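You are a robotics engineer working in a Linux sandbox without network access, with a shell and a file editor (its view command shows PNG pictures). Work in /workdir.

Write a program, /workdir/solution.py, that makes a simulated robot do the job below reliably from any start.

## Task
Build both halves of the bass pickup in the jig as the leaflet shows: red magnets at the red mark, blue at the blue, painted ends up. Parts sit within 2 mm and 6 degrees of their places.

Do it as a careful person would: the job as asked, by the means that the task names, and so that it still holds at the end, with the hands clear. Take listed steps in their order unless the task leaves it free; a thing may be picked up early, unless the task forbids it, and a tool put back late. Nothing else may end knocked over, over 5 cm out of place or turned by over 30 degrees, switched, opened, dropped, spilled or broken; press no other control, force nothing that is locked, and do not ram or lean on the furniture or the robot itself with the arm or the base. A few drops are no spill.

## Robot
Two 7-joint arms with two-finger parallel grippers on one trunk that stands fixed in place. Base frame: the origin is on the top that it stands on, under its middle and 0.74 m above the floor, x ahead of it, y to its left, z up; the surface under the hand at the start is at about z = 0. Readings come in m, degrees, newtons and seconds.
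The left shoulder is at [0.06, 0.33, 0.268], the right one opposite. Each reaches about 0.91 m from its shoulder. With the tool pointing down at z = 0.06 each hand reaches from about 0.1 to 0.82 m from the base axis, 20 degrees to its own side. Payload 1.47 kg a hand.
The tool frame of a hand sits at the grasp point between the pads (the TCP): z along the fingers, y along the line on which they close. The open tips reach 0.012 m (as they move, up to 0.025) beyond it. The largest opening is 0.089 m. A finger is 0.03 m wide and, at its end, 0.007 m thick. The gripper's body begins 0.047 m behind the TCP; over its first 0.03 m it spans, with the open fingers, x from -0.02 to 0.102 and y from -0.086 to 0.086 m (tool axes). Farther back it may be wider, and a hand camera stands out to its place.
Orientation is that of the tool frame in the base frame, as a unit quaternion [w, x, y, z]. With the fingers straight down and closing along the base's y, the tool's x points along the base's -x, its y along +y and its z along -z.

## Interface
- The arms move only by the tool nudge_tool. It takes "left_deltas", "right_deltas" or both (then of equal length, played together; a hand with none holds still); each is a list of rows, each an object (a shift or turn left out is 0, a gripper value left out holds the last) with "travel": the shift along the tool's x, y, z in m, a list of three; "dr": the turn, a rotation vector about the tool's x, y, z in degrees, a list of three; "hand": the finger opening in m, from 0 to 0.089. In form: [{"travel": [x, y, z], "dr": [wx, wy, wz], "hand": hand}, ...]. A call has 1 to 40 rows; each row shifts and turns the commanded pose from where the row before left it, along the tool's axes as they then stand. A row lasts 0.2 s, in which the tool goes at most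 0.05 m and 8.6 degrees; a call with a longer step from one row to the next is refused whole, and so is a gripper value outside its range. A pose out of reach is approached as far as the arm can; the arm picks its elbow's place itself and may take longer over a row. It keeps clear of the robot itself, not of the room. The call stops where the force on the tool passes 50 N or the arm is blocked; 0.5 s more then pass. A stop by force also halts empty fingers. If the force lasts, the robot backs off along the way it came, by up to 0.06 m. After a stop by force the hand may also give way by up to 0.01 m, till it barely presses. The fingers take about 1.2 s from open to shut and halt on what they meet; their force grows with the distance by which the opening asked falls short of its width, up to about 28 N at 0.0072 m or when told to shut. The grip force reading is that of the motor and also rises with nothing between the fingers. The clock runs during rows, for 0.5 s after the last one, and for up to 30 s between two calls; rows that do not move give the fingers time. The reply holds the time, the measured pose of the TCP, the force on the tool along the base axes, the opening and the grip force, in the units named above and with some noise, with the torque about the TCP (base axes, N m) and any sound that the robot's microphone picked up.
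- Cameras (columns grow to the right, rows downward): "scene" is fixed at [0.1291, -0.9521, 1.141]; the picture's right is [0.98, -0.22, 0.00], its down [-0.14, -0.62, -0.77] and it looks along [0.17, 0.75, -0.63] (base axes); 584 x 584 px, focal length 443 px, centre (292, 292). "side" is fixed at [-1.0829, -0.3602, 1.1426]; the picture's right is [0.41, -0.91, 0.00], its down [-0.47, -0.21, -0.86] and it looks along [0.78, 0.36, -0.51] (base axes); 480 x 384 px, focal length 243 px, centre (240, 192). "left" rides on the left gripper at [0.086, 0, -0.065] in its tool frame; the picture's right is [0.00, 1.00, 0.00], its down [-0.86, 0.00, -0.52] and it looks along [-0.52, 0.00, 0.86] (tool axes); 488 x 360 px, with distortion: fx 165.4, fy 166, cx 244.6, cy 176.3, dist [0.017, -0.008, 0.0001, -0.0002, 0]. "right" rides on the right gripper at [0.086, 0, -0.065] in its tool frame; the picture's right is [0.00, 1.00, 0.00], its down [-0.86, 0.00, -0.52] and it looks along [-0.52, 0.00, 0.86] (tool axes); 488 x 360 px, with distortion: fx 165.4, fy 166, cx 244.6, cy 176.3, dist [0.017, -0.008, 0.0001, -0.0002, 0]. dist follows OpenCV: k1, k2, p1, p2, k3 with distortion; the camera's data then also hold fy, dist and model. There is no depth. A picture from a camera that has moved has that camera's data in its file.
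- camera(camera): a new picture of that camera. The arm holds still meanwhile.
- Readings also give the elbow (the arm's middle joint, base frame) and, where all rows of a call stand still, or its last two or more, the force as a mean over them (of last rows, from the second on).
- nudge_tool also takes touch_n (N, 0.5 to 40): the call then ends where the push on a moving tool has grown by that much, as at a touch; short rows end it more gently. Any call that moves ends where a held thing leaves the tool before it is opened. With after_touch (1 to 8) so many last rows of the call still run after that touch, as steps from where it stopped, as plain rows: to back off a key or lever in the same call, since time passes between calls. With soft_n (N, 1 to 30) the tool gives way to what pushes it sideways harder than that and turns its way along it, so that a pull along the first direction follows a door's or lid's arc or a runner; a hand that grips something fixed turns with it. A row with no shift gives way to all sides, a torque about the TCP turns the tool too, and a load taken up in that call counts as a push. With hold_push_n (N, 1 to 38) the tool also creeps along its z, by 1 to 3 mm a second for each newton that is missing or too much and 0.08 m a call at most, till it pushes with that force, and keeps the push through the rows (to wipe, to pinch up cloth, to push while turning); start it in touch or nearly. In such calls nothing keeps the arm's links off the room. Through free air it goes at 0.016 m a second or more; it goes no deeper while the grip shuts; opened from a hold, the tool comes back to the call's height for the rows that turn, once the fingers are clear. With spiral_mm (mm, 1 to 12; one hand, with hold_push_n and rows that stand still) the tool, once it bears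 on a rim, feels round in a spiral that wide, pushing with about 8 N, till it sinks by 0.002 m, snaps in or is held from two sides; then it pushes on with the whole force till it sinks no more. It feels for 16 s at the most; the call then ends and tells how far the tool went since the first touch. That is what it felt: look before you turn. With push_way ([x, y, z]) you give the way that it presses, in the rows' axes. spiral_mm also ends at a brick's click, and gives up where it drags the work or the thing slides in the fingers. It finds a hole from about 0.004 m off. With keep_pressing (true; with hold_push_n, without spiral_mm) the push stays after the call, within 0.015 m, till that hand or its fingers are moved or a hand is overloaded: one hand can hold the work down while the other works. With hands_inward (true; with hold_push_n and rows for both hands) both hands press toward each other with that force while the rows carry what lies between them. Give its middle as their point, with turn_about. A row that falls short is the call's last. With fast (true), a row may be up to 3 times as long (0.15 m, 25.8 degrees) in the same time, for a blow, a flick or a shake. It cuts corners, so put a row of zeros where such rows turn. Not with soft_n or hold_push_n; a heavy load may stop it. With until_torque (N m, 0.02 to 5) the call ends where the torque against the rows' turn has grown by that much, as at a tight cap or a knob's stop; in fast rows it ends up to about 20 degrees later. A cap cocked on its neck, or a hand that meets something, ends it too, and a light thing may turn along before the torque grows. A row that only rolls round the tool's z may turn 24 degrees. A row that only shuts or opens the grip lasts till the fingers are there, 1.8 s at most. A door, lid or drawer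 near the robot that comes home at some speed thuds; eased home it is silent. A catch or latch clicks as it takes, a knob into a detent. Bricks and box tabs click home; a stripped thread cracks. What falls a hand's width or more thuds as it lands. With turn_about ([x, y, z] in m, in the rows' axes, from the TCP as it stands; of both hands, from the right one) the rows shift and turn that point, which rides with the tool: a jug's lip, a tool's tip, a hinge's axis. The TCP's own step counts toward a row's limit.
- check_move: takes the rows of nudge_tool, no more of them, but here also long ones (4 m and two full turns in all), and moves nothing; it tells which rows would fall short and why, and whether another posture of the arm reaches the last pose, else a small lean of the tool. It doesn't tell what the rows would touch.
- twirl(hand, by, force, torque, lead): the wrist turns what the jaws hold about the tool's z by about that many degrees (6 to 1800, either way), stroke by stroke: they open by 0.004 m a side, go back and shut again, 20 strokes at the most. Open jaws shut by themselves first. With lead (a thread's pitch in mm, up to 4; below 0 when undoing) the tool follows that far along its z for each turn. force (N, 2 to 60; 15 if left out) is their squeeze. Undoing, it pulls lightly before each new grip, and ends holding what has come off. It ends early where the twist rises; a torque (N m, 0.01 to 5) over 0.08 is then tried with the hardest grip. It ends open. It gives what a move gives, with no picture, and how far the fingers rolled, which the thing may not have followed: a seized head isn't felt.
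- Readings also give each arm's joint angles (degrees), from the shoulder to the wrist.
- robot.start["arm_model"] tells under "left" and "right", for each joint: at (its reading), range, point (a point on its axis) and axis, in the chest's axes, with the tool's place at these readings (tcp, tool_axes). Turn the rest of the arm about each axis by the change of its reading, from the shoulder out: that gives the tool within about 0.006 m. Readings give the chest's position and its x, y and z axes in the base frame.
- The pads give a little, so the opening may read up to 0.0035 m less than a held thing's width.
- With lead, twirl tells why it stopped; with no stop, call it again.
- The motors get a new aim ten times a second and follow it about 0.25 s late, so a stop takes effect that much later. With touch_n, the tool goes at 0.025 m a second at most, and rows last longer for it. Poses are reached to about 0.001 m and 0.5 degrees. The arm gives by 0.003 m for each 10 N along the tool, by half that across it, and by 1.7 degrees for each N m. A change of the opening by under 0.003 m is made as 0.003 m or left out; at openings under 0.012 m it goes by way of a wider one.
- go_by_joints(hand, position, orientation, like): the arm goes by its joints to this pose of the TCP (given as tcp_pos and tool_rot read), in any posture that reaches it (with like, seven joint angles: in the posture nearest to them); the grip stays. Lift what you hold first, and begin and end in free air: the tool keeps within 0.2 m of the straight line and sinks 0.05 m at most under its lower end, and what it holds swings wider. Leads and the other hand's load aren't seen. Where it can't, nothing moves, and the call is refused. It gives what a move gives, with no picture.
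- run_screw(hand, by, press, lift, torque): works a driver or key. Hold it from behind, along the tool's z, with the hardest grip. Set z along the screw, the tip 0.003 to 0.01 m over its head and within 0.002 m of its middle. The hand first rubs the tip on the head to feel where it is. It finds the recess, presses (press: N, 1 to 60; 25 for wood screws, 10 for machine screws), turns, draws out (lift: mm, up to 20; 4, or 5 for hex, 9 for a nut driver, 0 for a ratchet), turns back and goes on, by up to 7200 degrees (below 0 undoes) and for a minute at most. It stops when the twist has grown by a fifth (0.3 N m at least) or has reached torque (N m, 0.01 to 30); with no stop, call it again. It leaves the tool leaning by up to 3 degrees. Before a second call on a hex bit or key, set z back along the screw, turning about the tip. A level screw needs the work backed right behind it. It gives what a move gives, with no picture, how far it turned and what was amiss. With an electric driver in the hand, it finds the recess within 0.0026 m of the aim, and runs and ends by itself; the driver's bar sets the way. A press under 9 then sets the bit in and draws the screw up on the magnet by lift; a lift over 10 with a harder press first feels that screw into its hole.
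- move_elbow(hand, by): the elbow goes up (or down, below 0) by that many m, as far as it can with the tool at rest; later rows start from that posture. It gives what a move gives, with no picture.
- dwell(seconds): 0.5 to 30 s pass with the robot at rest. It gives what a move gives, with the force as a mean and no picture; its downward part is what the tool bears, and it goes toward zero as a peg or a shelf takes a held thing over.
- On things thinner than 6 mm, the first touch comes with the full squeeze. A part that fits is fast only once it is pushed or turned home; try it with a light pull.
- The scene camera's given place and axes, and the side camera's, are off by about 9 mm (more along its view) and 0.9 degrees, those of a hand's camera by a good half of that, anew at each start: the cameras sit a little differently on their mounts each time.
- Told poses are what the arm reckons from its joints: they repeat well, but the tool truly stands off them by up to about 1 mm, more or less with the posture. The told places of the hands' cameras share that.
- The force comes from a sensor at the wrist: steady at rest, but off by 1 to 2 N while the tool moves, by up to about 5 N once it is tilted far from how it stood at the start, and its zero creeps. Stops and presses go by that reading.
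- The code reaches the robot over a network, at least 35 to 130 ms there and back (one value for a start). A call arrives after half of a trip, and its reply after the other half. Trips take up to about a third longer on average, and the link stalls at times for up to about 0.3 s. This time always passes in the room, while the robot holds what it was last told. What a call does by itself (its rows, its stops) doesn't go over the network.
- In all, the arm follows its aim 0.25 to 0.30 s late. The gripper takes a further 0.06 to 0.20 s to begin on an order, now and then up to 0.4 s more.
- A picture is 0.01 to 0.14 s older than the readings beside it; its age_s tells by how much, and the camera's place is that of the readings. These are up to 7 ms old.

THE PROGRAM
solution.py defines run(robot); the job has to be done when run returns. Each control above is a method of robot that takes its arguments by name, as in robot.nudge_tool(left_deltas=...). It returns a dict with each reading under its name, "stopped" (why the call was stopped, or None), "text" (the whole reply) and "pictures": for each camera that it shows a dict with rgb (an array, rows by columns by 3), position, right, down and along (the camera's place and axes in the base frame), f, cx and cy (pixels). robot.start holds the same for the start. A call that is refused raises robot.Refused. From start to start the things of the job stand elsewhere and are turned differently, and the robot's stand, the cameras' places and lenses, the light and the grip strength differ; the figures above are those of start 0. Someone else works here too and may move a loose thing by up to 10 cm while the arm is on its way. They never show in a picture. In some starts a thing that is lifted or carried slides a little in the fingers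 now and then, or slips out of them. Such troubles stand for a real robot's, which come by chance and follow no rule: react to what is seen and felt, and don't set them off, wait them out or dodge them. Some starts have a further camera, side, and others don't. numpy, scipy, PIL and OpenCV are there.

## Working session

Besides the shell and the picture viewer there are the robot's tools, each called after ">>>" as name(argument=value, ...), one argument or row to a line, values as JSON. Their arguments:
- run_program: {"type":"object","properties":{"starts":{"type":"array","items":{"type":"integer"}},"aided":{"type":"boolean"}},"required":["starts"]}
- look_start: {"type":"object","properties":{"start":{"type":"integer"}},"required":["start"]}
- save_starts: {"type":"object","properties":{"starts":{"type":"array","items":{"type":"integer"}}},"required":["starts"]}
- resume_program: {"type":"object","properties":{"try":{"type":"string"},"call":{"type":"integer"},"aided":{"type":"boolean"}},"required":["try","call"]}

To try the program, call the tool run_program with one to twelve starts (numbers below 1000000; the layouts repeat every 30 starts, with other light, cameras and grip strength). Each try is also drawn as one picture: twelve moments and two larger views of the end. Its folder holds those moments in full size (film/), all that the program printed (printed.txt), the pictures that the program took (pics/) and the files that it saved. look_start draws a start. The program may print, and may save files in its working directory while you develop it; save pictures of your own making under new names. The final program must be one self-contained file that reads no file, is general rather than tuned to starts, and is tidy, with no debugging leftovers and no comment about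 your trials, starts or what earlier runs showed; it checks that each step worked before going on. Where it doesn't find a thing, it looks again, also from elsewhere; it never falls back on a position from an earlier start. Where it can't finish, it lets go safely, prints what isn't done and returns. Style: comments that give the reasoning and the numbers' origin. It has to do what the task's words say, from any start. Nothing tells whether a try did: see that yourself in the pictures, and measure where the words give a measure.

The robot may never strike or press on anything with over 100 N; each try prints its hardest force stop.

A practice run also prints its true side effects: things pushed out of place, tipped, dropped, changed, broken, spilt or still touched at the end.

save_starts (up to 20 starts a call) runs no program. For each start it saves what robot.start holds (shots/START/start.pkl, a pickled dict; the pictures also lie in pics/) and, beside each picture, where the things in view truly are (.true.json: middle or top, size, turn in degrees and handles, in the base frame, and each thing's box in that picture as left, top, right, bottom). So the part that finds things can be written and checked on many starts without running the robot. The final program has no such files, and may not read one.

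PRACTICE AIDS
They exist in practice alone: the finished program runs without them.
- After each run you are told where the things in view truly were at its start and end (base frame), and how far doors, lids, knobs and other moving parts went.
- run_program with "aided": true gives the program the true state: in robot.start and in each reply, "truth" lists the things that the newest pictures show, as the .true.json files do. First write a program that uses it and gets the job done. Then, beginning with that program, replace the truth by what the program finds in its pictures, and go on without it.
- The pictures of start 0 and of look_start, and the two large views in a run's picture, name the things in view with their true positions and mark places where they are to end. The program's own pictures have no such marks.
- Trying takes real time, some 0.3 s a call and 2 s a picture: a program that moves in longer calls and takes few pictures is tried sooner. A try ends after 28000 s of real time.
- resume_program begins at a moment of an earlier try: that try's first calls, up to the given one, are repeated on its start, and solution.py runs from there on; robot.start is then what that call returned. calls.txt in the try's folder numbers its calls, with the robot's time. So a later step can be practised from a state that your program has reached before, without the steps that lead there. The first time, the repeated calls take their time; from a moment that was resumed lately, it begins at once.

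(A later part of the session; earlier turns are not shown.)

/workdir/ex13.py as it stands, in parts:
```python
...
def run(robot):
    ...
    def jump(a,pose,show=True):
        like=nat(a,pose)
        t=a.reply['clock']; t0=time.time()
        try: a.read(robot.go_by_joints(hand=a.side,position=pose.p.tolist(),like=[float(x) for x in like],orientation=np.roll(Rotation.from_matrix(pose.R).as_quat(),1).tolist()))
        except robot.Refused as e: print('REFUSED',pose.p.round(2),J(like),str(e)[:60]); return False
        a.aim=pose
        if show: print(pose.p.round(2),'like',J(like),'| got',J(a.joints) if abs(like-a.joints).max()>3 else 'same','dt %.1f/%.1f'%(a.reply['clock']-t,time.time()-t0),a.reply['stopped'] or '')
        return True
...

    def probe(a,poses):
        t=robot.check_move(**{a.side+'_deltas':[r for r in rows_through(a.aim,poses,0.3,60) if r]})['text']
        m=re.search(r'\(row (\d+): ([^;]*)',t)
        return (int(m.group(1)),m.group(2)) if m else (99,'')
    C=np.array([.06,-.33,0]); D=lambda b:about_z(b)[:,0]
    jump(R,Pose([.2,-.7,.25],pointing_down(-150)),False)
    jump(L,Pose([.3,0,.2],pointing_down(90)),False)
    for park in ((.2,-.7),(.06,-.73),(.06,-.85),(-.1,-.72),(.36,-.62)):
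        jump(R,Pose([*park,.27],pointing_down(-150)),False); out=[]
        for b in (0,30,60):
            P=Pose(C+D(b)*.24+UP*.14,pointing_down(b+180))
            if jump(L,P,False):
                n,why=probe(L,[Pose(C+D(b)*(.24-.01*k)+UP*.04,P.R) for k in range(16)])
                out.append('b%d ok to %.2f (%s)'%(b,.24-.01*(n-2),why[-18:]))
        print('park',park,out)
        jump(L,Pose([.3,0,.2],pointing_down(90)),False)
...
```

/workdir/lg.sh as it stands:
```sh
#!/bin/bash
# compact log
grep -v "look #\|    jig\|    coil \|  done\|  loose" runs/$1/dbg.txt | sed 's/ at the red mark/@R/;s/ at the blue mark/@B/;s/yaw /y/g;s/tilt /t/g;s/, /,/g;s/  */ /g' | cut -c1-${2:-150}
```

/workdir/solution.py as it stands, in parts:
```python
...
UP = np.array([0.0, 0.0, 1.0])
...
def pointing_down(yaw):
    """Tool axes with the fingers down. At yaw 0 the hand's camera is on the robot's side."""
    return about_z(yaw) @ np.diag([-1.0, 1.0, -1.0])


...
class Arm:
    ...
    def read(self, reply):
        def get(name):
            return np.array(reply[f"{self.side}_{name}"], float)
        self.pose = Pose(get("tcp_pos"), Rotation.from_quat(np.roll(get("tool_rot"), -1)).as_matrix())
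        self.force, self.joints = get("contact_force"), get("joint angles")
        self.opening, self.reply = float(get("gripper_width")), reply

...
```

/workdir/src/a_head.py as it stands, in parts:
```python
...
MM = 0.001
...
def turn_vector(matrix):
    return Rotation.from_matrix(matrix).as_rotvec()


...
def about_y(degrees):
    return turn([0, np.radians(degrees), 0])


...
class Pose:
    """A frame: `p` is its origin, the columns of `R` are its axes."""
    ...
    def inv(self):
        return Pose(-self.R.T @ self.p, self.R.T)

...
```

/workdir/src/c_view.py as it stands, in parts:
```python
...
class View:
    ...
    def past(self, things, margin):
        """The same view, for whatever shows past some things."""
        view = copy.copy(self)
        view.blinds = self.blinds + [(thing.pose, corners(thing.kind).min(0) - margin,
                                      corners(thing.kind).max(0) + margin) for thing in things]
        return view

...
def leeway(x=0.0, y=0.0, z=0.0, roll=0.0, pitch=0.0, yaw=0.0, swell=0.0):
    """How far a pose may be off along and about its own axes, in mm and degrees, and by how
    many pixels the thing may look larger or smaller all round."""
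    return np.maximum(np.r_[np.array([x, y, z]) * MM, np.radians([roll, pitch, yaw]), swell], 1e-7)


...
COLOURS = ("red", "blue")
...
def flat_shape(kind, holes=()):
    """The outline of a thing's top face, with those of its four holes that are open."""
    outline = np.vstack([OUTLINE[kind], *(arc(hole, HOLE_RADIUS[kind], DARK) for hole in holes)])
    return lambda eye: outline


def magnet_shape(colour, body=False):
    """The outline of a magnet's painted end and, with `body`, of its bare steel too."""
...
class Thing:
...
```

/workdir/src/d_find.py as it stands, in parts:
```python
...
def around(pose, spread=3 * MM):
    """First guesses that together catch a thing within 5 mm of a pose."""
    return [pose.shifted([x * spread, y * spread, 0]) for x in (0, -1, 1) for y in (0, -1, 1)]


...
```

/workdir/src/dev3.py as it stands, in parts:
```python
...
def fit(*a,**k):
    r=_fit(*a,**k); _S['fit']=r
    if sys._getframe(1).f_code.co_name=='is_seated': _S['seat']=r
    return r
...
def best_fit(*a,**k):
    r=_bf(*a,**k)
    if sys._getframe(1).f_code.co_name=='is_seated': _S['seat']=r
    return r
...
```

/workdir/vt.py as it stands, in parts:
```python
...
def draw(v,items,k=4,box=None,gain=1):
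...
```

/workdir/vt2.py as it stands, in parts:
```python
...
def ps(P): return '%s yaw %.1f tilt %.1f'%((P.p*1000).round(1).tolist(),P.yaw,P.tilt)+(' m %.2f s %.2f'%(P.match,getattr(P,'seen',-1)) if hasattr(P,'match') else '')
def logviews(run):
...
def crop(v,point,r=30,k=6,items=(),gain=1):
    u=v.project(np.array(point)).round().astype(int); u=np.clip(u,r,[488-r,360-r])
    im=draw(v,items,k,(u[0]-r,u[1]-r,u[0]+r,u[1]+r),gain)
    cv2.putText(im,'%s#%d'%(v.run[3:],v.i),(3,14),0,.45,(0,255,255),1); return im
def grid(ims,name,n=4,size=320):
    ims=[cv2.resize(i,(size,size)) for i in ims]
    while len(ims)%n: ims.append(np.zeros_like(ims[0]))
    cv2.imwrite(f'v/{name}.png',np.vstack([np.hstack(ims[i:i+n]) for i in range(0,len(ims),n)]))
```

```bash
cd /workdir; ./lg.sh 027_start46 135 | grep -v "settle\|held \[\|TRY .* 0 True\|load \[\|seated .* True\|grip p"| head -75
```

```text
 cal right [-1.1,0.4,1.1] [0.41 0.34 0.23] [259.5,9.3,18.0] y-89.8 t0.0 m 1.00 s 1.00
 cal left [1.4,-1.0,-0.1] [0.44 0.41 0.3 ] [259.7,9.8,18.0] y-90.1 t0.0 m 0.98 s 1.00
PLAN a plate@R right plate cost 1.6 drawback 0.0 [208.9,190.2,17.5] y-92.0 t0.0 real 144
 part [208.7,189.9,18.6] y-91.8 t0.0 m 1.00 s 1.00 TRUE d [-0.3,-0.1,0.6] y-92.0 t0
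 feel False short [0.1,-0.0,-0.1] p [208.7,190.0,39.8] f [0.1,-0.1,0.4] w 37.6
 STOP stopped in row 1 (right hand): the held thing left the tool; the commanded pose is now the measured one t 106.8
 !! seat the right arm was stopped: stopped in row 1 (right hand): the held thing left the tool
PLAN a plate@R right plate cost 1.6 drawback 0.0 [208.6,188.9,17.3] y-91.3 t0.0 real 276
 part [208.1,188.8,18.6] y-90.9 t0.0 m 0.98 s 1.00 TRUE d [-0.9,-0.2,0.6] y-91.0 t0
 feel False short [-0.3,0.2,0.8] p [208.3,188.5,38.9] f [0.2,-0.1,0.4] w 37.6
 STOP stopped (right hand): the held thing left the tool; the commanded pose is now the measured one t 177.2
 !! seat the right arm was stopped: stopped (right hand): the held thing left the tool
 POSTURE right [-48.0,3.0,0.0,123.0,4.0,68.0,-167.0] [-36.0,3.0,-12.0,123.0,5.0,68.0,-168.0]
 POSTURE left [30.0,-2.0,0.0,129.0,8.0,66.0,-154.0] [20.0,-2.0,9.0,129.0,8.0,66.0,-155.0]
PLAN a plate@R right plate cost 13.8 drawback 3.8 [209.2,280.5,17.5] y93.0 t0.0 m 0.99 s 0.78 real 409
 part [209.1,279.3,18.5] y93.1 t0.0 m 0.95 s 1.00 TRUE d [0.1,-0.7,0.5] y-87.0 t0
 feel False short [-0.0,0.1,-0.1] p [208.5,288.3,42.9] f [-0.5,-0.4,0.7] w 36.4
 feel True short [-0.3,0.2,-2.9] p [281.8,58.8,46.8] f [-0.1,-0.3,1.3] w 26.0
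 POSTURE left [42.0,5.0,0.0,122.0,11.0,65.0,-144.0] [33.0,5.0,9.0,122.0,10.0,65.0,-143.0]
PLAN a plate@B left plate cost 4.4 drawback 3.8 [204.6,14.2,18.7] y24.6 t0.0 m 0.91 s 0.85 real 620
 part [203.9,13.4,22.0] y24.1 t0.0 m 1.00 s 1.00 TRUE d [-1.1,-0.6,2.0] y-155.0 t0
 feel False short [-0.1,0.3,-0.2] p [195.7,10.0,46.4] f [0.2,0.5,-0.3] w 36.0
 !! sight_jig the jig is not where it was
 !! try_in the jig is not where it was
 !! seat the jig is not where it was
 !! sight_jig the jig is not where it was
 !! try_in the jig is not where it was
 !! seat the jig is not where it was
 POSTURE left [35.0,3.0,0.0,124.0,9.0,66.0,-150.0] [43.0,3.0,-9.0,124.0,10.0,66.0,-150.0]
 !! sight_jig the jig is not where it was
 !! try_in the jig is not where it was
 !! seat the jig is not where it was
 STOP stopped in row 6 (left hand): the held thing left the tool; the commanded pose is now the measured one t 357.0
 !! recover the left arm was stopped: stopped in row 6 (left hand): the held thing left the tool
 POSTURE right [56.0,0.0,0.0,132.0,0.0,48.0,-84.0] [44.0,1.0,12.0,132.0,-0.0,48.0,-84.0]
PLAN a coil@R right coil cost 0.6 drawback 0.0 [273.0,190.0,23.7] y-85.2 t0.0 real 831
 !! sight_part a coil part is not where it was
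 !! take a coil part is not where it was
 POSTURE right [-48.0,3.0,0.0,123.0,4.0,68.0,-167.0] [-37.0,3.0,-11.0,123.0,5.0,68.0,-168.0]
 POSTURE left [30.0,-2.0,0.0,129.0,8.0,66.0,-154.0] [20.0,-2.0,10.0,129.0,8.0,66.0,-155.0]
PLAN a coil@R left coil cost 0.5 drawback 0.0 [290.4,250.2,23.4] y100.2 t0.0 m 0.98 s 1.00 real 927
 part [290.3,250.1,23.5] y100.0 t0.0 m 0.99 s 1.00 TRUE d [-0.7,0.1,-0.5] y-80.0 t0
 feel False short [0.1,-0.3,-0.0] p [290.6,250.1,38.6] f [0.2,0.7,0.5] w 38.4
 feel True short [0.1,-0.1,-2.4] p [282.2,49.9,50.7] f [0.1,1.1,0.2] w 26.0
PLAN a coil@B ASIDE left coil cost 9.1 drawback 7.8 [210.2,391.9,16.1] y113.0 t0.0 m 0.94 s 0.91 real 1011
 part [209.9,391.5,15.8] y113.1 t0.0 m 1.00 s 1.00 TRUE d [-0.1,-0.5,-0.2] y-67.0 t0
 feel False short [0.5,-0.2,0.6] p [203.6,389.0,29.2] f [0.5,0.8,-0.1] w 67.7
 feel True short [-1.0,-0.5,-6.6] p [289.0,-35.0,50.0] f [0.4,0.9,0.2] w 56.0
PLAN a coil@B left coil cost 0.6 drawback 0.0 [295.0,-35.5,34.0] y-90.1 t0.0 real 1062
 part [296.7,-36.2,34.5] y-91.1 t0.0 m 0.98 s 1.00 TRUE d [0.7,-0.2,-0.5] y-91.0 t5
 feel False short [-0.2,-0.2,0.8] p [296.5,-36.4,48.9] f [0.5,0.8,-0.2] w 38.0
 POSTURE left [64.0,-6.0,0.0,139.0,0.0,47.0,154.0] [56.0,-6.0,8.0,139.0,1.0,47.0,153.0]
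 feel False short [-0.5,-0.1,-1.3] p [237.7,-29.8,48.7] f [0.2,0.0,3.7] w 26.0
PLAN a red magnet@R left red cost 0.3 drawback 0.0 [202.1,-127.6,20.0] y-180.0 t0.0 real 1125
 part [202.0,-126.4,20.0] y-180.0 t0.0 m 1.00 s 1.00 TRUE d [0.0,0.6,-0.0] y72.0 t0
 feel False short [-0.0,0.2,-0.3] p [191.5,-126.6,36.4] f [0.5,0.5,-0.2] w 17.6
 feel False short [-0.1,-0.3,0.3] p [281.5,57.8,66.0] f [0.4,0.7,-0.2] w 7.6
PLAN a red magnet@R left red cost 0.3 drawback 0.0 [318.2,-258.6,20.0] y0.0 t0.0 real 1178
 part [319.1,-258.5,20.0] y0.0 t0.0 m 1.00 s 1.00 TRUE d [1.1,-0.5,-0.0] y117.0 t0
 feel False short [-0.2,-0.2,0.2] p [329.8,-258.7,35.9] f [0.7,0.5,0.0] w 17.6
 feel False short [-0.6,0.4,-0.4] p [282.0,45.0,65.9] f [0.7,-1.5,0.7] w 8.0
PLAN a red magnet@R left red cost 5.3 drawback 3.0 [270.3,-276.0,20.0] y-90.0 t0.0 real 1240
 part [270.1,-275.8,20.0] y-90.0 t0.0 m 1.00 s 1.00 TRUE d [0.1,-0.8,-0.0] y-81.0 t0
 feel False short [0.7,0.1,0.5] p [270.2,-287.6,35.6] f [0.9,0.9,0.0] w 17.6
 feel False short [-0.2,-0.1,-0.5] p [281.3,32.4,66.1] f [1.1,0.1,-0.1] w 7.6
PLAN a red magnet@R ASIDE left red cost 1.3 drawback 0.0 [177.7,-192.6,4.0] y-173.9 t90.0 m 0.67 s 1.00 real 1284
 part [180.0,-192.0,4.0] y-173.3 t90.0 m 0.75 s 1.00 TRUE d [-0.2,-0.2,0.0] y101.0 t90
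 feel False short [0.0,0.2,-2.0] p [189.9,-190.4,25.6] f [0.6,1.7,2.8] w 18.0
 feel True short [-0.0,0.1,-5.5] p [295.6,-35.0,45.1] f [0.8,0.7,0.4] w 7.6
PLAN a red magnet@R left red cost 0.7 drawback 0.0 [285.6,-34.9,22.0] y-63.6 t90.0 m 1.00 s -1.00 real 1329
 part [288.2,-35.9,22.0] y179.4 t90.0 m 0.71 s 1.00 TRUE d [2.2,0.0,-1.0] y97.0 t83
 feel True short [-0.2,-0.2,-2.0] p [315.4,-36.3,43.6] f [0.8,1.1,0.6] w 17.6
 feel False short [0.1,-0.0,-0.3] p [279.7,-36.6,128.9] f [0.1,-0.3,0.8] w 18.4
 feel True short [-1.0,-0.5,-5.4] p [281.6,43.1,71.8] f [-0.5,0.2,0.5] w 7.6
 TRY red 0 False
```

```bash
cd /workdir; ./lg.sh 027_start46 135 | grep -v "settle\|TRY .* 0 True\|grip p\|POSTURE"| awk '/PLAN a red magnet@R left red cost 0.7/{f=1} f' | head -42; grep -n "seated a plate at the blue\|look.*try_in\|look.*audit" runs/027_start46/dbg.txt | head -12 | cut -c1-170; cat vt2.py
```

```text
PLAN a red magnet@R left red cost 0.7 drawback 0.0 [285.6,-34.9,22.0] y-63.6 t90.0 m 1.00 s -1.00 real 1329
 part [288.2,-35.9,22.0] y179.4 t90.0 m 0.71 s 1.00 TRUE d [2.2,0.0,-1.0] y97.0 t83
 feel True short [-0.2,-0.2,-2.0] p [315.4,-36.3,43.6] f [0.8,1.1,0.6] w 17.6
 held [27.2,0.0,21.6] y0.0 t90.0
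 feel False short [0.1,-0.0,-0.3] p [279.7,-36.6,128.9] f [0.1,-0.3,0.8] w 18.4
 held [10.4,0.0,16.4] y180.0 t0.0
 load [10.5,0.1,16.4] y180.0 t0.0 m 0.77 blind TRUE d [-0.1,1.2,0.7] y-136.0 t7
 feel True short [-1.0,-0.5,-5.4] p [281.6,43.1,71.8] f [-0.5,0.2,0.5] w 7.6
 TRY red 0 False
 load [10.3,0.1,16.4] y180.0 t0.0 m 0.62 blind TRUE d [0.3,1.2,-0.2] y-136.0 t11
 feel True short [-0.4,-0.3,-4.4] p [282.0,42.7,71.4] f [-0.1,0.8,1.0] w 7.6
 TRY red 1 False
 load [10.3,0.0,16.4] y180.0 t0.0 m 0.56 blind TRUE d [0.3,1.7,-0.7] y-137.0 t14
 feel True short [-0.4,-0.3,-4.6] p [282.0,41.6,71.8] f [-0.7,0.4,1.0] w 7.6
 TRY red 2 False
 load [10.2,0.1,16.4] y180.0 t0.0 m 0.58 blind TRUE d [0.4,1.9,-0.6] y-137.0 t15
 feel False short [-1.6,-0.6,-4.0] p [282.0,44.3,70.8] f [-0.2,1.4,6.2] w 7.6
 TRY red 3 False
 load [10.3,0.0,16.4] y180.0 t0.0 m 0.56 blind TRUE d [-0.2,2.1,-0.9] y-137.0 t17
 feel True short [-0.8,-0.3,-4.5] p [282.8,42.7,71.4] f [-0.3,1.1,1.2] w 7.6
 TRY red 4 False
 load [9.1,0.5,16.7] y180.0 t14.8 m 0.58 blind TRUE d [-0.3,2.1,-0.4] y-138.0 t20
 feel False short [-0.1,-0.4,-2.7] p [281.7,45.5,67.0] f [-0.4,0.0,5.4] w 7.6
 TRY red 5 False
 load [10.3,0.2,16.4] y180.0 t0.0 m 0.49 blind TRUE d [-0.1,1.9,-1.5] y-142.0 t38
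 feel True short [-0.4,-0.4,-4.4] p [283.0,41.4,71.5] f [0.0,0.4,0.8] w 7.6
 TRY red 6 False
 load [8.8,0.5,16.7] y180.0 t16.5 m 0.60 blind TRUE d [-0.2,2.6,-1.5] y-138.0 t27
 feel False short [0.1,0.2,-2.0] p [281.7,47.8,65.8] f [-1.6,0.5,4.4] w 7.6
 TRY red 7 False
 !! seat a red magnet@R would not go in
 load [10.4,0.0,16.4] y180.0 t0.0 m 0.42 blind TRUE d [-0.5,-2.3,-0.9] y42.0 t27
 feel True short [0.4,0.6,-5.6] p [282.2,21.6,72.8] f [-0.5,-0.3,1.7] w 7.6
 TRY red 0 False
 load [10.3,-0.2,16.4] y-180.0 t0.0 m 0.51 blind TRUE d [-0.7,-3.0,-1.3] y41.0 t28
 feel True short [0.1,0.8,-6.0] p [283.0,22.3,73.3] f [0.0,-0.5,1.7] w 7.6
 TRY red 1 False
 load [10.3,-0.2,16.4] y-180.0 t0.0 m 0.51 blind TRUE d [-0.5,-2.8,-1.7] y42.0 t28
 feel True short [0.3,0.6,-6.5] p [282.8,23.5,73.7] f [-0.5,-0.5,1.7] w 7.6
 TRY red 2 False
 load [7.8,-0.1,16.9] y-180.0 t21.6 m 0.60 blind TRUE d [0.1,-2.9,-0.7] y42.0 t27
 feel True short [-1.1,-0.0,-4.0] p [282.5,31.8,74.1] f [-0.6,0.3,0.8] w 7.6
110:  look #33 try_in t 254
130:  look #43 audit t 303
155:  look #45 try_in t 328
164:  look #48 try_in t 341
174:  look #51 try_in t 355
191:  look #60 audit t 389
194:  look #61 audit t 392
196:    seated a plate at the blue mark True off [-0.6, -0.3, 0.5] yaw -0.0 tilt 0.6 m 0.73 s 1.00 TRUE d [-39.4, -7.2, 0.8] yaw -95.0 tilt 180
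225:  look #71 audit t 440
228:  look #72 audit t 444
230:    seated a plate at the blue mark True off [0.3, -0.1, 0.2] yaw 0.3 tilt 0.8 m 0.57 s 1.00 TRUE d [-39.5, -7.3, 0.2] yaw -95.0 tilt 180
252:  look #74 try_in t 466
from vt import *
import sys,time
G=load(['a_head','b_arm','c_view','d_find','e_plan','f_job']); globals().update(G)
def ps(P): return '%s yaw %.1f tilt %.1f'%((P.p*1000).round(1).tolist(),P.yaw,P.tilt)+(' m %.2f s %.2f'%(P.match,getattr(P,'seen',-1)) if hasattr(P,'match') else '')
def logviews(run):
    out=[]
    for i,(tag,side,rep,o) in enumerate(pickle.load(open(f'runs/{run}/log.pkl','rb'))):
        a=FA(side); st=o['state']; a.mount=st['mount']; a.eye=st['eye']; Arm.read(a,rep)
        v=View(o['pictures'][side],a); v.tag=tag; v.truth=o.get('truth'); v.st=st; v.i=i; v.run=run
        v.jig=st['jig'] and Pose(*st['jig']); v.kind=st['load'] and st['load'][0]; v.held=st['load'] and Pose(*st['load'][1:])
        v.coils={k:Pose(*c) for k,c in st['coils'].items()}
        out.append(v)
    return out
def crop(v,point,r=30,k=6,items=(),gain=1):
    u=v.project(np.array(point)).round().astype(int); u=np.clip(u,r,[488-r,360-r])
    im=draw(v,items,k,(u[0]-r,u[1]-r,u[0]+r,u[1]+r),gain)
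    cv2.putText(im,'%s#%d'%(v.run[3:],v.i),(3,14),0,.45,(0,255,255),1); return im
def grid(ims,name,n=4,size=320):
    ims=[cv2.resize(i,(size,size)) for i in ims]
    while len(ims)%n: ims.append(np.zeros_like(ims[0]))
    cv2.imwrite(f'v/{name}.png',np.vstack([np.hstack(ims[i:i+n]) for i in range(0,len(ims),n)]))
```

```bash
cd /workdir; grep -n "look.*hand_over\|look.*try_in\|look.*take" runs/027_start46/dbg.txt | tail -24 | head -12 | tr '\n' ' '; python3 - <<'E'
from vt2 import *
V=logviews('027_start46')
ims=[]
for i in (33,45,48,60):
    v=V[i]; ims.append(draw(v,[(v.jig,flat_shape('jig'))],2))
cv2.imwrite('v/a.png',cv2.resize(np.vstack([np.hstack(ims[:2]),np.hstack(ims[2:])]),None,fx=.75,fy=.75,interpolation=cv2.INTER_AREA))
for i in (33,45,48,51):
    v=V[i]; vv=v.past([Thing('plate',v.tool@v.held)],MM)
    print(i,ps(v.jig),ps(best_fit([vv],flat_shape('jig'),around(v.jig),leeway(3,3,1,.3,.3,2))))
E
```

```text
323:  look #85 try_in t 568 337:  look #87 take t 580 343:  look #88 try_in t 591 357:  look #90 take t 603 369:  look #92 take t 625 375:  look #93 hand_over t 645 376:  look #94 hand_over t 646 377:  look #95 hand_over t 648 383:  look #96 try_in t 667 390:  look #97 try_in t 671 397:  look #98 try_in t 675 404:  look #99 try_in t 680 33 [259.9, 10.1, 18.0] yaw -90.1 tilt 0.0 [260.1, 9.8, 18.0] yaw -89.9 tilt 0.2 m 0.97 s 0.73
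45 [259.9, 10.2, 18.0] yaw -90.1 tilt 0.0 [259.6, 9.6, 18.0] yaw -89.8 tilt 0.0 m 1.00 s 0.19
48 [260.2, 9.9, 18.0] yaw -90.1 tilt 0.0 [259.7, 10.2, 18.2] yaw -89.7 tilt 0.0 m 1.00 s 0.19
51 [260.0, 10.2, 18.0] yaw -90.1 tilt 0.0 [259.4, 9.5, 18.1] yaw -89.8 tilt 0.0 m 0.95 s 0.19
```

View /workdir/v/a.png

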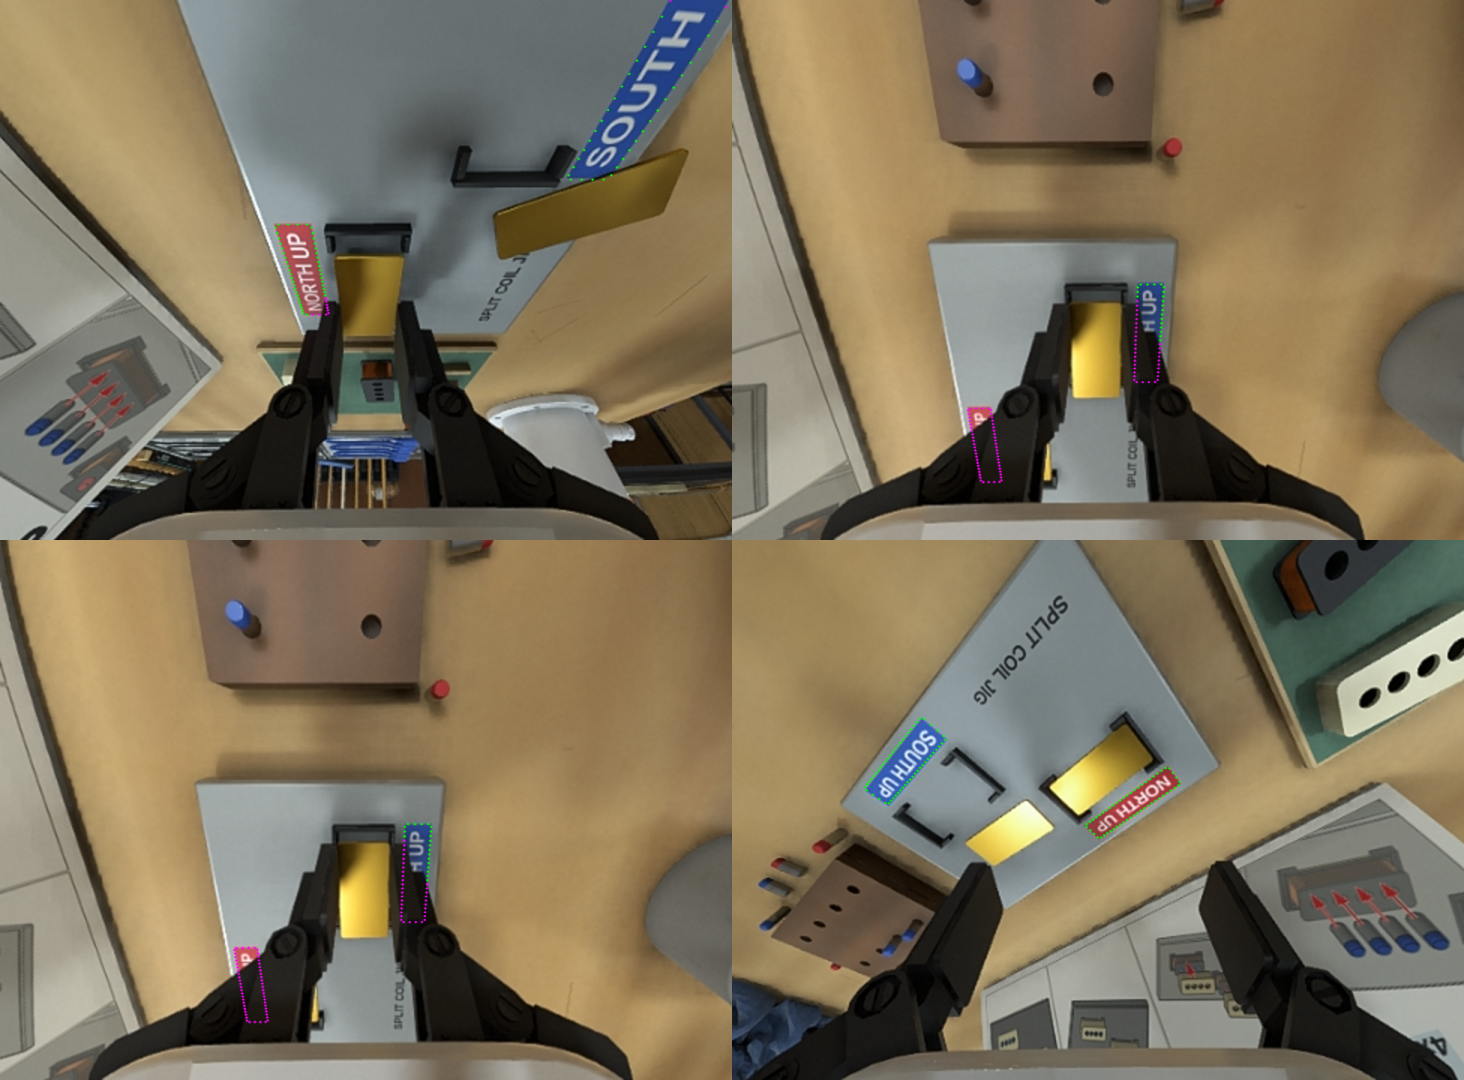

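```bash
cd /workdir; python3 - <<'E'
from vt2 import *
V=logviews('027_start46')
ims=[]
for i in (85,88,96,97,99,101,103,108):
    v=V[i]; P=v.tool@v.held
    ims.append(crop(v,P([0,0,-.01]),r=22,k=8,items=[(P,magnet_shape('red',True))],gain=1.5))
for i in (92,93,94,95):
    v=V[i]; t=min([t for t in v.truth if 'north' in t['name']],key=lambda t:np.linalg.norm(t['centre']-v.tool.p)); print(t['centre'],t['yaw'],t['tilt'])
    ims.append(crop(v,t['centre'],r=22,k=8,gain=1.3))
grid(ims,'a',4,300)
E
```

```text
[0.296, -0.036, 0.023] 97.0 83
[0.28, -0.028, 0.101] -141.0 33
[0.28, -0.028, 0.101] -141.0 33
[0.28, -0.028, 0.101] -141.0 33
```

View /workdir/v/a.png

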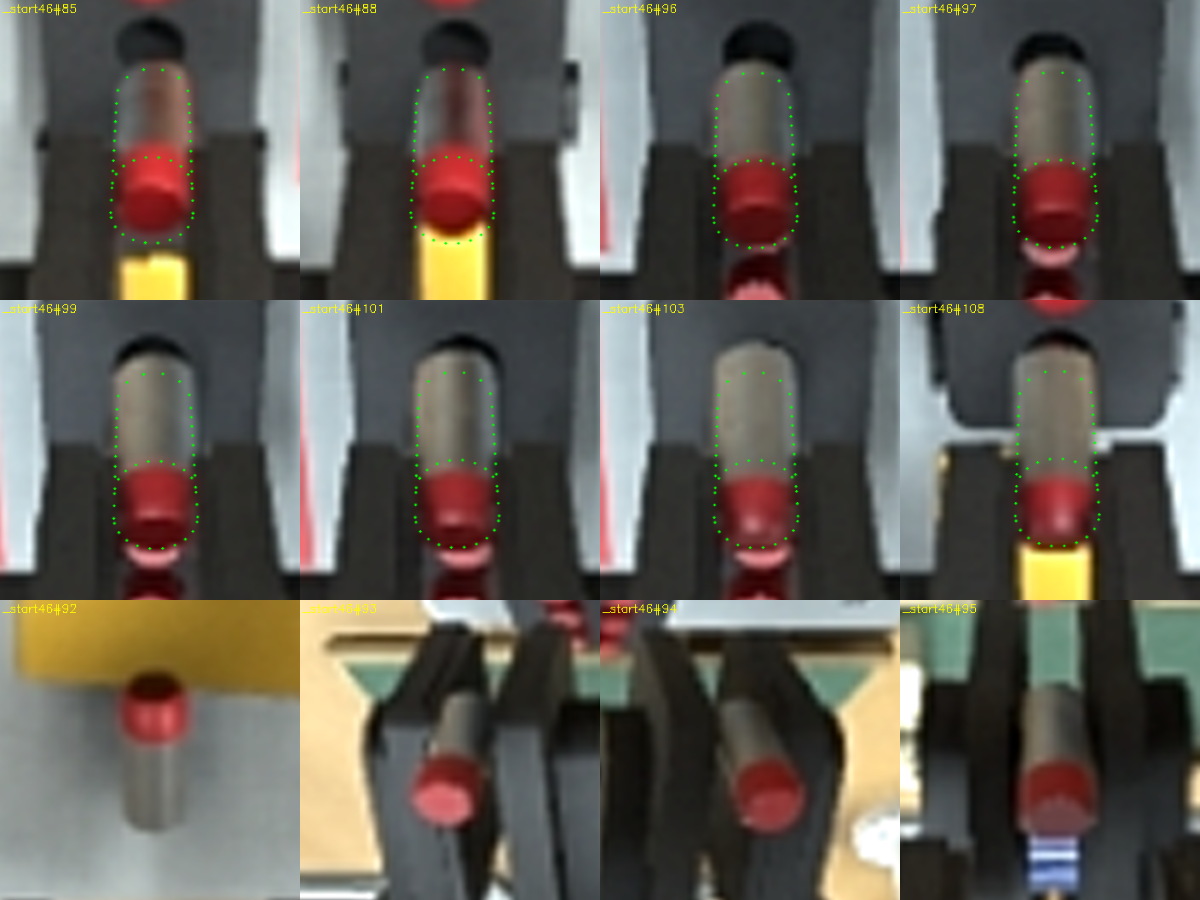

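```bash
cd /workdir; cat > t12.py <<'E'
from vt2 import *
import glob
for run in sorted(glob.glob('runs/02[2-7]_*/log.pkl')):
    out=[]
    for v in logviews(run[5:-8]):
        if v.tag=='try_in' and v.kind in COLOURS and v.truth:
            P=v.tool@v.held; T=[t for t in v.truth if 'pole' in t['name']]
            t=min(T,key=lambda t:np.linalg.norm(t['centre']-P([0,0,-.01])))
            if np.linalg.norm(t['centre']-P([0,0,-.01]))>.006: continue
            shape=magnet_shape(v.kind,True)
            piv=Pose([0,0,-.0045])
            G_=[P@piv@Pose([0,0,0],about_y(a))@piv.inv() for a in (0,12,-12,24,-24)]
            F=[fit([v],shape,g,leeway(1.5,.4,1,0,8,swell=.3),(2.5,2,1.5,1.5)) for g in G_]
            f=max(F,key=lambda f:round(f.match/.08))
            out.append('%d:%.0f(%.0f)'%(t['tilt'],np.degrees(turn_vector(P.R.T@f.R))[1],f.match*10))
    print(run[5:-8],' '.join(out))
E
python3 t12.py
```

```text
022_start1 1:-1(9) 2:-1(8) 0:-0(9) 0:0(8) 1:5(9) 1:-9(9) 1:-0(8) 1:-1(9)
022_start12 0:0(8) 0:0(9) 0:-0(8) 0:-0(10)
022_start21 1:4(6) 1:3(4) 0:1(6) 0:1(9) 1:-0(7) 1:-1(7) 0:-28(9) 0:1(10)
023_start12 1:0(8) 1:-1(10) 1:1(8) 0:1(9) 0:1(8) 0:1(8) 0:1(8) 1:1(8) 0:-1(9) 1:-0(8)
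023_start34 1:0(10) 1:-0(10) 1:-0(8) 1:-0(8) 0:1(9) 1:0(8) 0:-2(9) 0:0(9)
023_start38 1:-1(8) 1:-1(8) 0:22(7) 0:-0(8) 1:-2(9) 0:-1(9) 1:-0(9) 0:3(6) 1:-1(6)
023_start46 
023_start47 2:2(9) 0:-3(9) 1:-16(9) 1:-1(8) 1:0(10) 0:-12(9) 0:1(10) 1:-11(8) 1:-1(8) 0:-18(8) 0:-1(10) 0:-1(9) 0:-1(9) 1:1(8)
023_start53 1:0(8) 1:-2(9) 1:-0(9) 1:-6(9) 1:-1(9) 0:-1(10) 0:-1(9) 0:-2(10)
027_start0 
027_start12 1:1(9) 0:-2(8) 0:-0(9) 0:0(8) 0:-15(9) 0:-2(7) 0:-2(8) 0:-1(8) 1:-9(8)
027_start46 1:-1(10) 1:1(9) 0:-1(10) 7:6(9) 11:8(8) 14:12(7) 15:12(7) 17:-8(7) 20:18(7) 38:1(9) 27:4(8) 27:24(9) 28:23(9) 28:23(9) 27:14(8) 6:20(9) 14:14(8) 27:23(8) 27:14(8)
027_start5 
```

```bash
cd /workdir; python3 - <<'E'
s=open('ex13.py').read()
s=s[:s.index("    for park in")]+'''
    for park in ((-.1,-.72),(-.15,-.85),(-.25,-.62),(-.3,-.72)):
        jump(R,Pose([*park,.27],pointing_down(130)),False); print('park',park,J(R.joints))
        for b in (10,25,40,60):
            out=[]
            for yaw in (180,90):
                P=Pose(C+D(b)*.24+UP*.14,pointing_down(b+yaw))
                if jump(L,P,False):
                    for z in (.04,.07,.10,.14):
                        n,why=probe(L,[Pose(C+D(b)*(.24-.01*k)+UP*z,P.R) for k in range(16)])
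                        out.append('%d%s'%(round(24-(n-2)),'' if 'other' in why else '*'))
                out.append('|')
            print('   b',b,' '.join(out))
        jump(L,Pose([.3,0,.2],pointing_down(90)),False)
'''
open('ex14.py','w').write(s)
E
cat src/{a_head,b_arm,c_view,d_find,e_plan}.py ex14.py > solution.py
```

```text
(no output)
```

>>> run_program(
  starts=[9],
  aided=true,
)

```text
start 9: the program crashed; ended at 0 s after 0 calls; force stops 0; side effects: none; picture: runs/028_start9/film.png
truly, at the start (base frame, m): pickup jig middle [0.288, -0.26, 0.012], turned -172.0 degrees; brass base plate middle [0.259, 0.03, 0.017], turned -87.0 degrees; wound coil middle [0.337, 0.068, 0.016], turned -89.0 degrees; pickup cover middle [0.25, 0.134, 0.007], turned 148.0 degrees; brass base plate middle [0.259, -0.06, 0.017], turned -92.0 degrees; wound coil middle [0.323, -0.06, 0.016], turned -85.0 degrees; pickup cover middle [0.387, -0.06, 0.015], turned -96.0 degrees; south pole magnet middle [0.363, -0.428, 0.01], turned 140.0 degrees; pickup leaflet middle [0.556, -0.172, 0.133], turned -89.0 degrees; coil board middle [0.325, -0.015, 0.008], turned -90.0 degrees; screw carton middle [0.685, 0.105, 0.02], turned -96.0 degrees; power plug middle [0.467, 0.216, 0.009], turned -90.0 degrees; blue tour t-shirt middle [0.341, -0.787, 0.046], its own corners (two of the hem, then the upper outer ends) [[0.383, -0.688, 0.002], [0.365, -0.72, 0.002], [0.301, -0.69, 0.031], [0.315, -0.691, 0.004]], the middle of its top edge [0.32, -0.845, 0.079], 12% lying open; power plug middle [0.467, 0.256, 0.009], turned -90.0 degrees; patch lead middle [0.347, 0.236, 0.007]; power lead middle [0.608, 0.236, 0.006]
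truly, at the end (base frame, m): pickup jig middle [0.288, -0.26, 0.012], turned -172.0 degrees; brass base plate middle [0.259, 0.03, 0.017], turned -87.0 degrees; wound coil middle [0.337, 0.068, 0.016], turned -89.0 degrees; pickup cover middle [0.25, 0.134, 0.007], turned 148.0 degrees; brass base plate middle [0.259, -0.06, 0.017], turned -92.0 degrees; wound coil middle [0.323, -0.06, 0.016], turned -85.0 degrees; pickup cover middle [0.387, -0.06, 0.015], turned -96.0 degrees; south pole magnet middle [0.363, -0.428, 0.01], turned 140.0 degrees; pickup leaflet middle [0.556, -0.172, 0.133], turned -89.0 degrees; coil board middle [0.325, -0.015, 0.008], turned -90.0 degrees; screw carton middle [0.685, 0.105, 0.02], turned -96.0 degrees; power plug middle [0.467, 0.216, 0.009], turned -90.0 degrees; blue tour t-shirt middle [0.341, -0.787, 0.046], its own corners (two of the hem, then the upper outer ends) [[0.383, -0.688, 0.002], [0.365, -0.72, 0.002], [0.301, -0.69, 0.031], [0.315, -0.691, 0.004]], the middle of its top edge [0.32, -0.845, 0.079], 12% lying open; power plug middle [0.467, 0.256, 0.009], turned -90.0 degrees; patch lead middle [0.347, 0.236, 0.007]; power lead middle [0.608, 0.236, 0.006]
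Traceback (most recent call last):
  File "solution.py", line 1209, in run
    jump(R,Pose([.2,-.7,.25],pointing_down(-150)),False)
    ~~~~^^^^^^^^^^^^^^^^^^^^^^^^^^^^^^^^^^^^^^^^^^^^^^^^
  File "solution.py", line 1193, in jump
    like=nat(a,pose)
  File "solution.py", line 1183, in nat
    tool,J,pts=lk.forward(joints)
    ^^^^^^^^^^
ValueError: not enough values to unpack (expected 3, got 2)
```

```bash
cd /workdir; sed -i 's/tool,J,pts=lk/tool,J=lk/' ex14.py; cat src/{a_head,b_arm,c_view,d_find,e_plan}.py ex14.py > solution.py
```

```text
(no output)
```

>>> run_program(
  starts=[9],
  aided=true,
)

```text
start 9: the program ran to its end; ended at 118 s after 170 calls; force stops 0; side effects: none; picture: runs/029_start9/film.png
truly, at the start (base frame, m): pickup jig middle [0.288, -0.26, 0.012], turned -172.0 degrees; brass base plate middle [0.259, 0.03, 0.017], turned -87.0 degrees; wound coil middle [0.337, 0.068, 0.016], turned -89.0 degrees; pickup cover middle [0.25, 0.134, 0.007], turned 148.0 degrees; brass base plate middle [0.259, -0.06, 0.017], turned -92.0 degrees; wound coil middle [0.323, -0.06, 0.016], turned -85.0 degrees; pickup cover middle [0.387, -0.06, 0.015], turned -96.0 degrees; south pole magnet middle [0.363, -0.428, 0.01], turned 140.0 degrees; pickup leaflet middle [0.556, -0.172, 0.133], turned -89.0 degrees; coil board middle [0.325, -0.015, 0.008], turned -90.0 degrees; screw carton middle [0.685, 0.105, 0.02], turned -96.0 degrees; power plug middle [0.467, 0.216, 0.009], turned -90.0 degrees; blue tour t-shirt middle [0.341, -0.787, 0.046], its own corners (two of the hem, then the upper outer ends) [[0.383, -0.688, 0.002], [0.365, -0.72, 0.002], [0.301, -0.69, 0.031], [0.315, -0.691, 0.004]], the middle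 of its top edge [0.32, -0.845, 0.079], 12% lying open; power plug middle [0.467, 0.256, 0.009], turned -90.0 degrees; patch lead middle [0.347, 0.236, 0.007]; power lead middle [0.608, 0.236, 0.006]
truly, at the end (base frame, m): pickup jig middle [0.288, -0.26, 0.012], turned -172.0 degrees; brass base plate middle [0.259, 0.03, 0.017], turned -87.0 degrees; wound coil middle [0.337, 0.068, 0.016], turned -89.0 degrees; pickup cover middle [0.25, 0.134, 0.007], turned 148.0 degrees; brass base plate middle [0.259, -0.06, 0.017], turned -92.0 degrees; wound coil middle [0.323, -0.06, 0.016], turned -85.0 degrees; pickup cover middle [0.387, -0.06, 0.015], turned -96.0 degrees; south pole magnet middle [0.363, -0.428, 0.01], turned 140.0 degrees; coil board middle [0.325, -0.015, 0.008], turned -90.0 degrees; patch plug middle [0.248, 0.216, 0.011], turned -90.0 degrees; patch lead middle [0.347, 0.236, 0.007]; patch plug middle [0.248, 0.256, 0.011], turned -90.0 degrees; pickup leaflet middle [0.556, -0.172, 0.133], turned -89.0 degrees; power plug middle [0.467, 0.216, 0.009], turned -90.0 degrees; patch plug middle [0.248, 0.288, 0.011], turned -90.0 degrees; power plug middle [0.467, 0.256, 0.009], turned -90.0 degrees
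park (-0.1, -0.72) -108 -11 -4 121 -1 69 -62
   b 10 17 17 18 18 | 17 17 18 18 |
   b 25 14 16 17 17 | 16* 16 17 17 |
   b 40 13* 15 15 15 | 16* 16* 16 16 |
   b 60 12* 13 13 13 | 16* 15* 15* 16 |
park (-0.15, -0.85) -110 17 -2 89 1 74 -63
   b 10 16 16 16 18 | 16* 16 17 17 |
   b 25 13 13 13 15 | 16* 16* 16* 15 |
   b 40 13* 13* 13 14 | 16* 16* 16* 16 |
   b 60 12* 13 13 12 | 16* 15* 15* 16 |
park (-0.25, -0.62) -131 -10 -5 121 -1 69 -86
   b 10 13 15 16 16 | 16* 16* 16 16 |
   b 25 13* 13 14 14 | 16* 16* 16* 16 |
   b 40 13* 13* 13 13 | 16* 16* 16* 16 |
   b 60 12 13 13 13 | 16* 15* 15* 16 |
park (-0.3, -0.72) -128 11 -6 97 1 72 -83
   b 10 13 13 13 15 | 16* 16* 16* 15 |
   b 25 13* 13* 13 13 | 16* 16* 16* 16 |
   b 40 13* 13* 13 12 | 16* 16* 16* 16 |
   b 60 12* 13 13 13 | 16* 15* 15* 16 |
```

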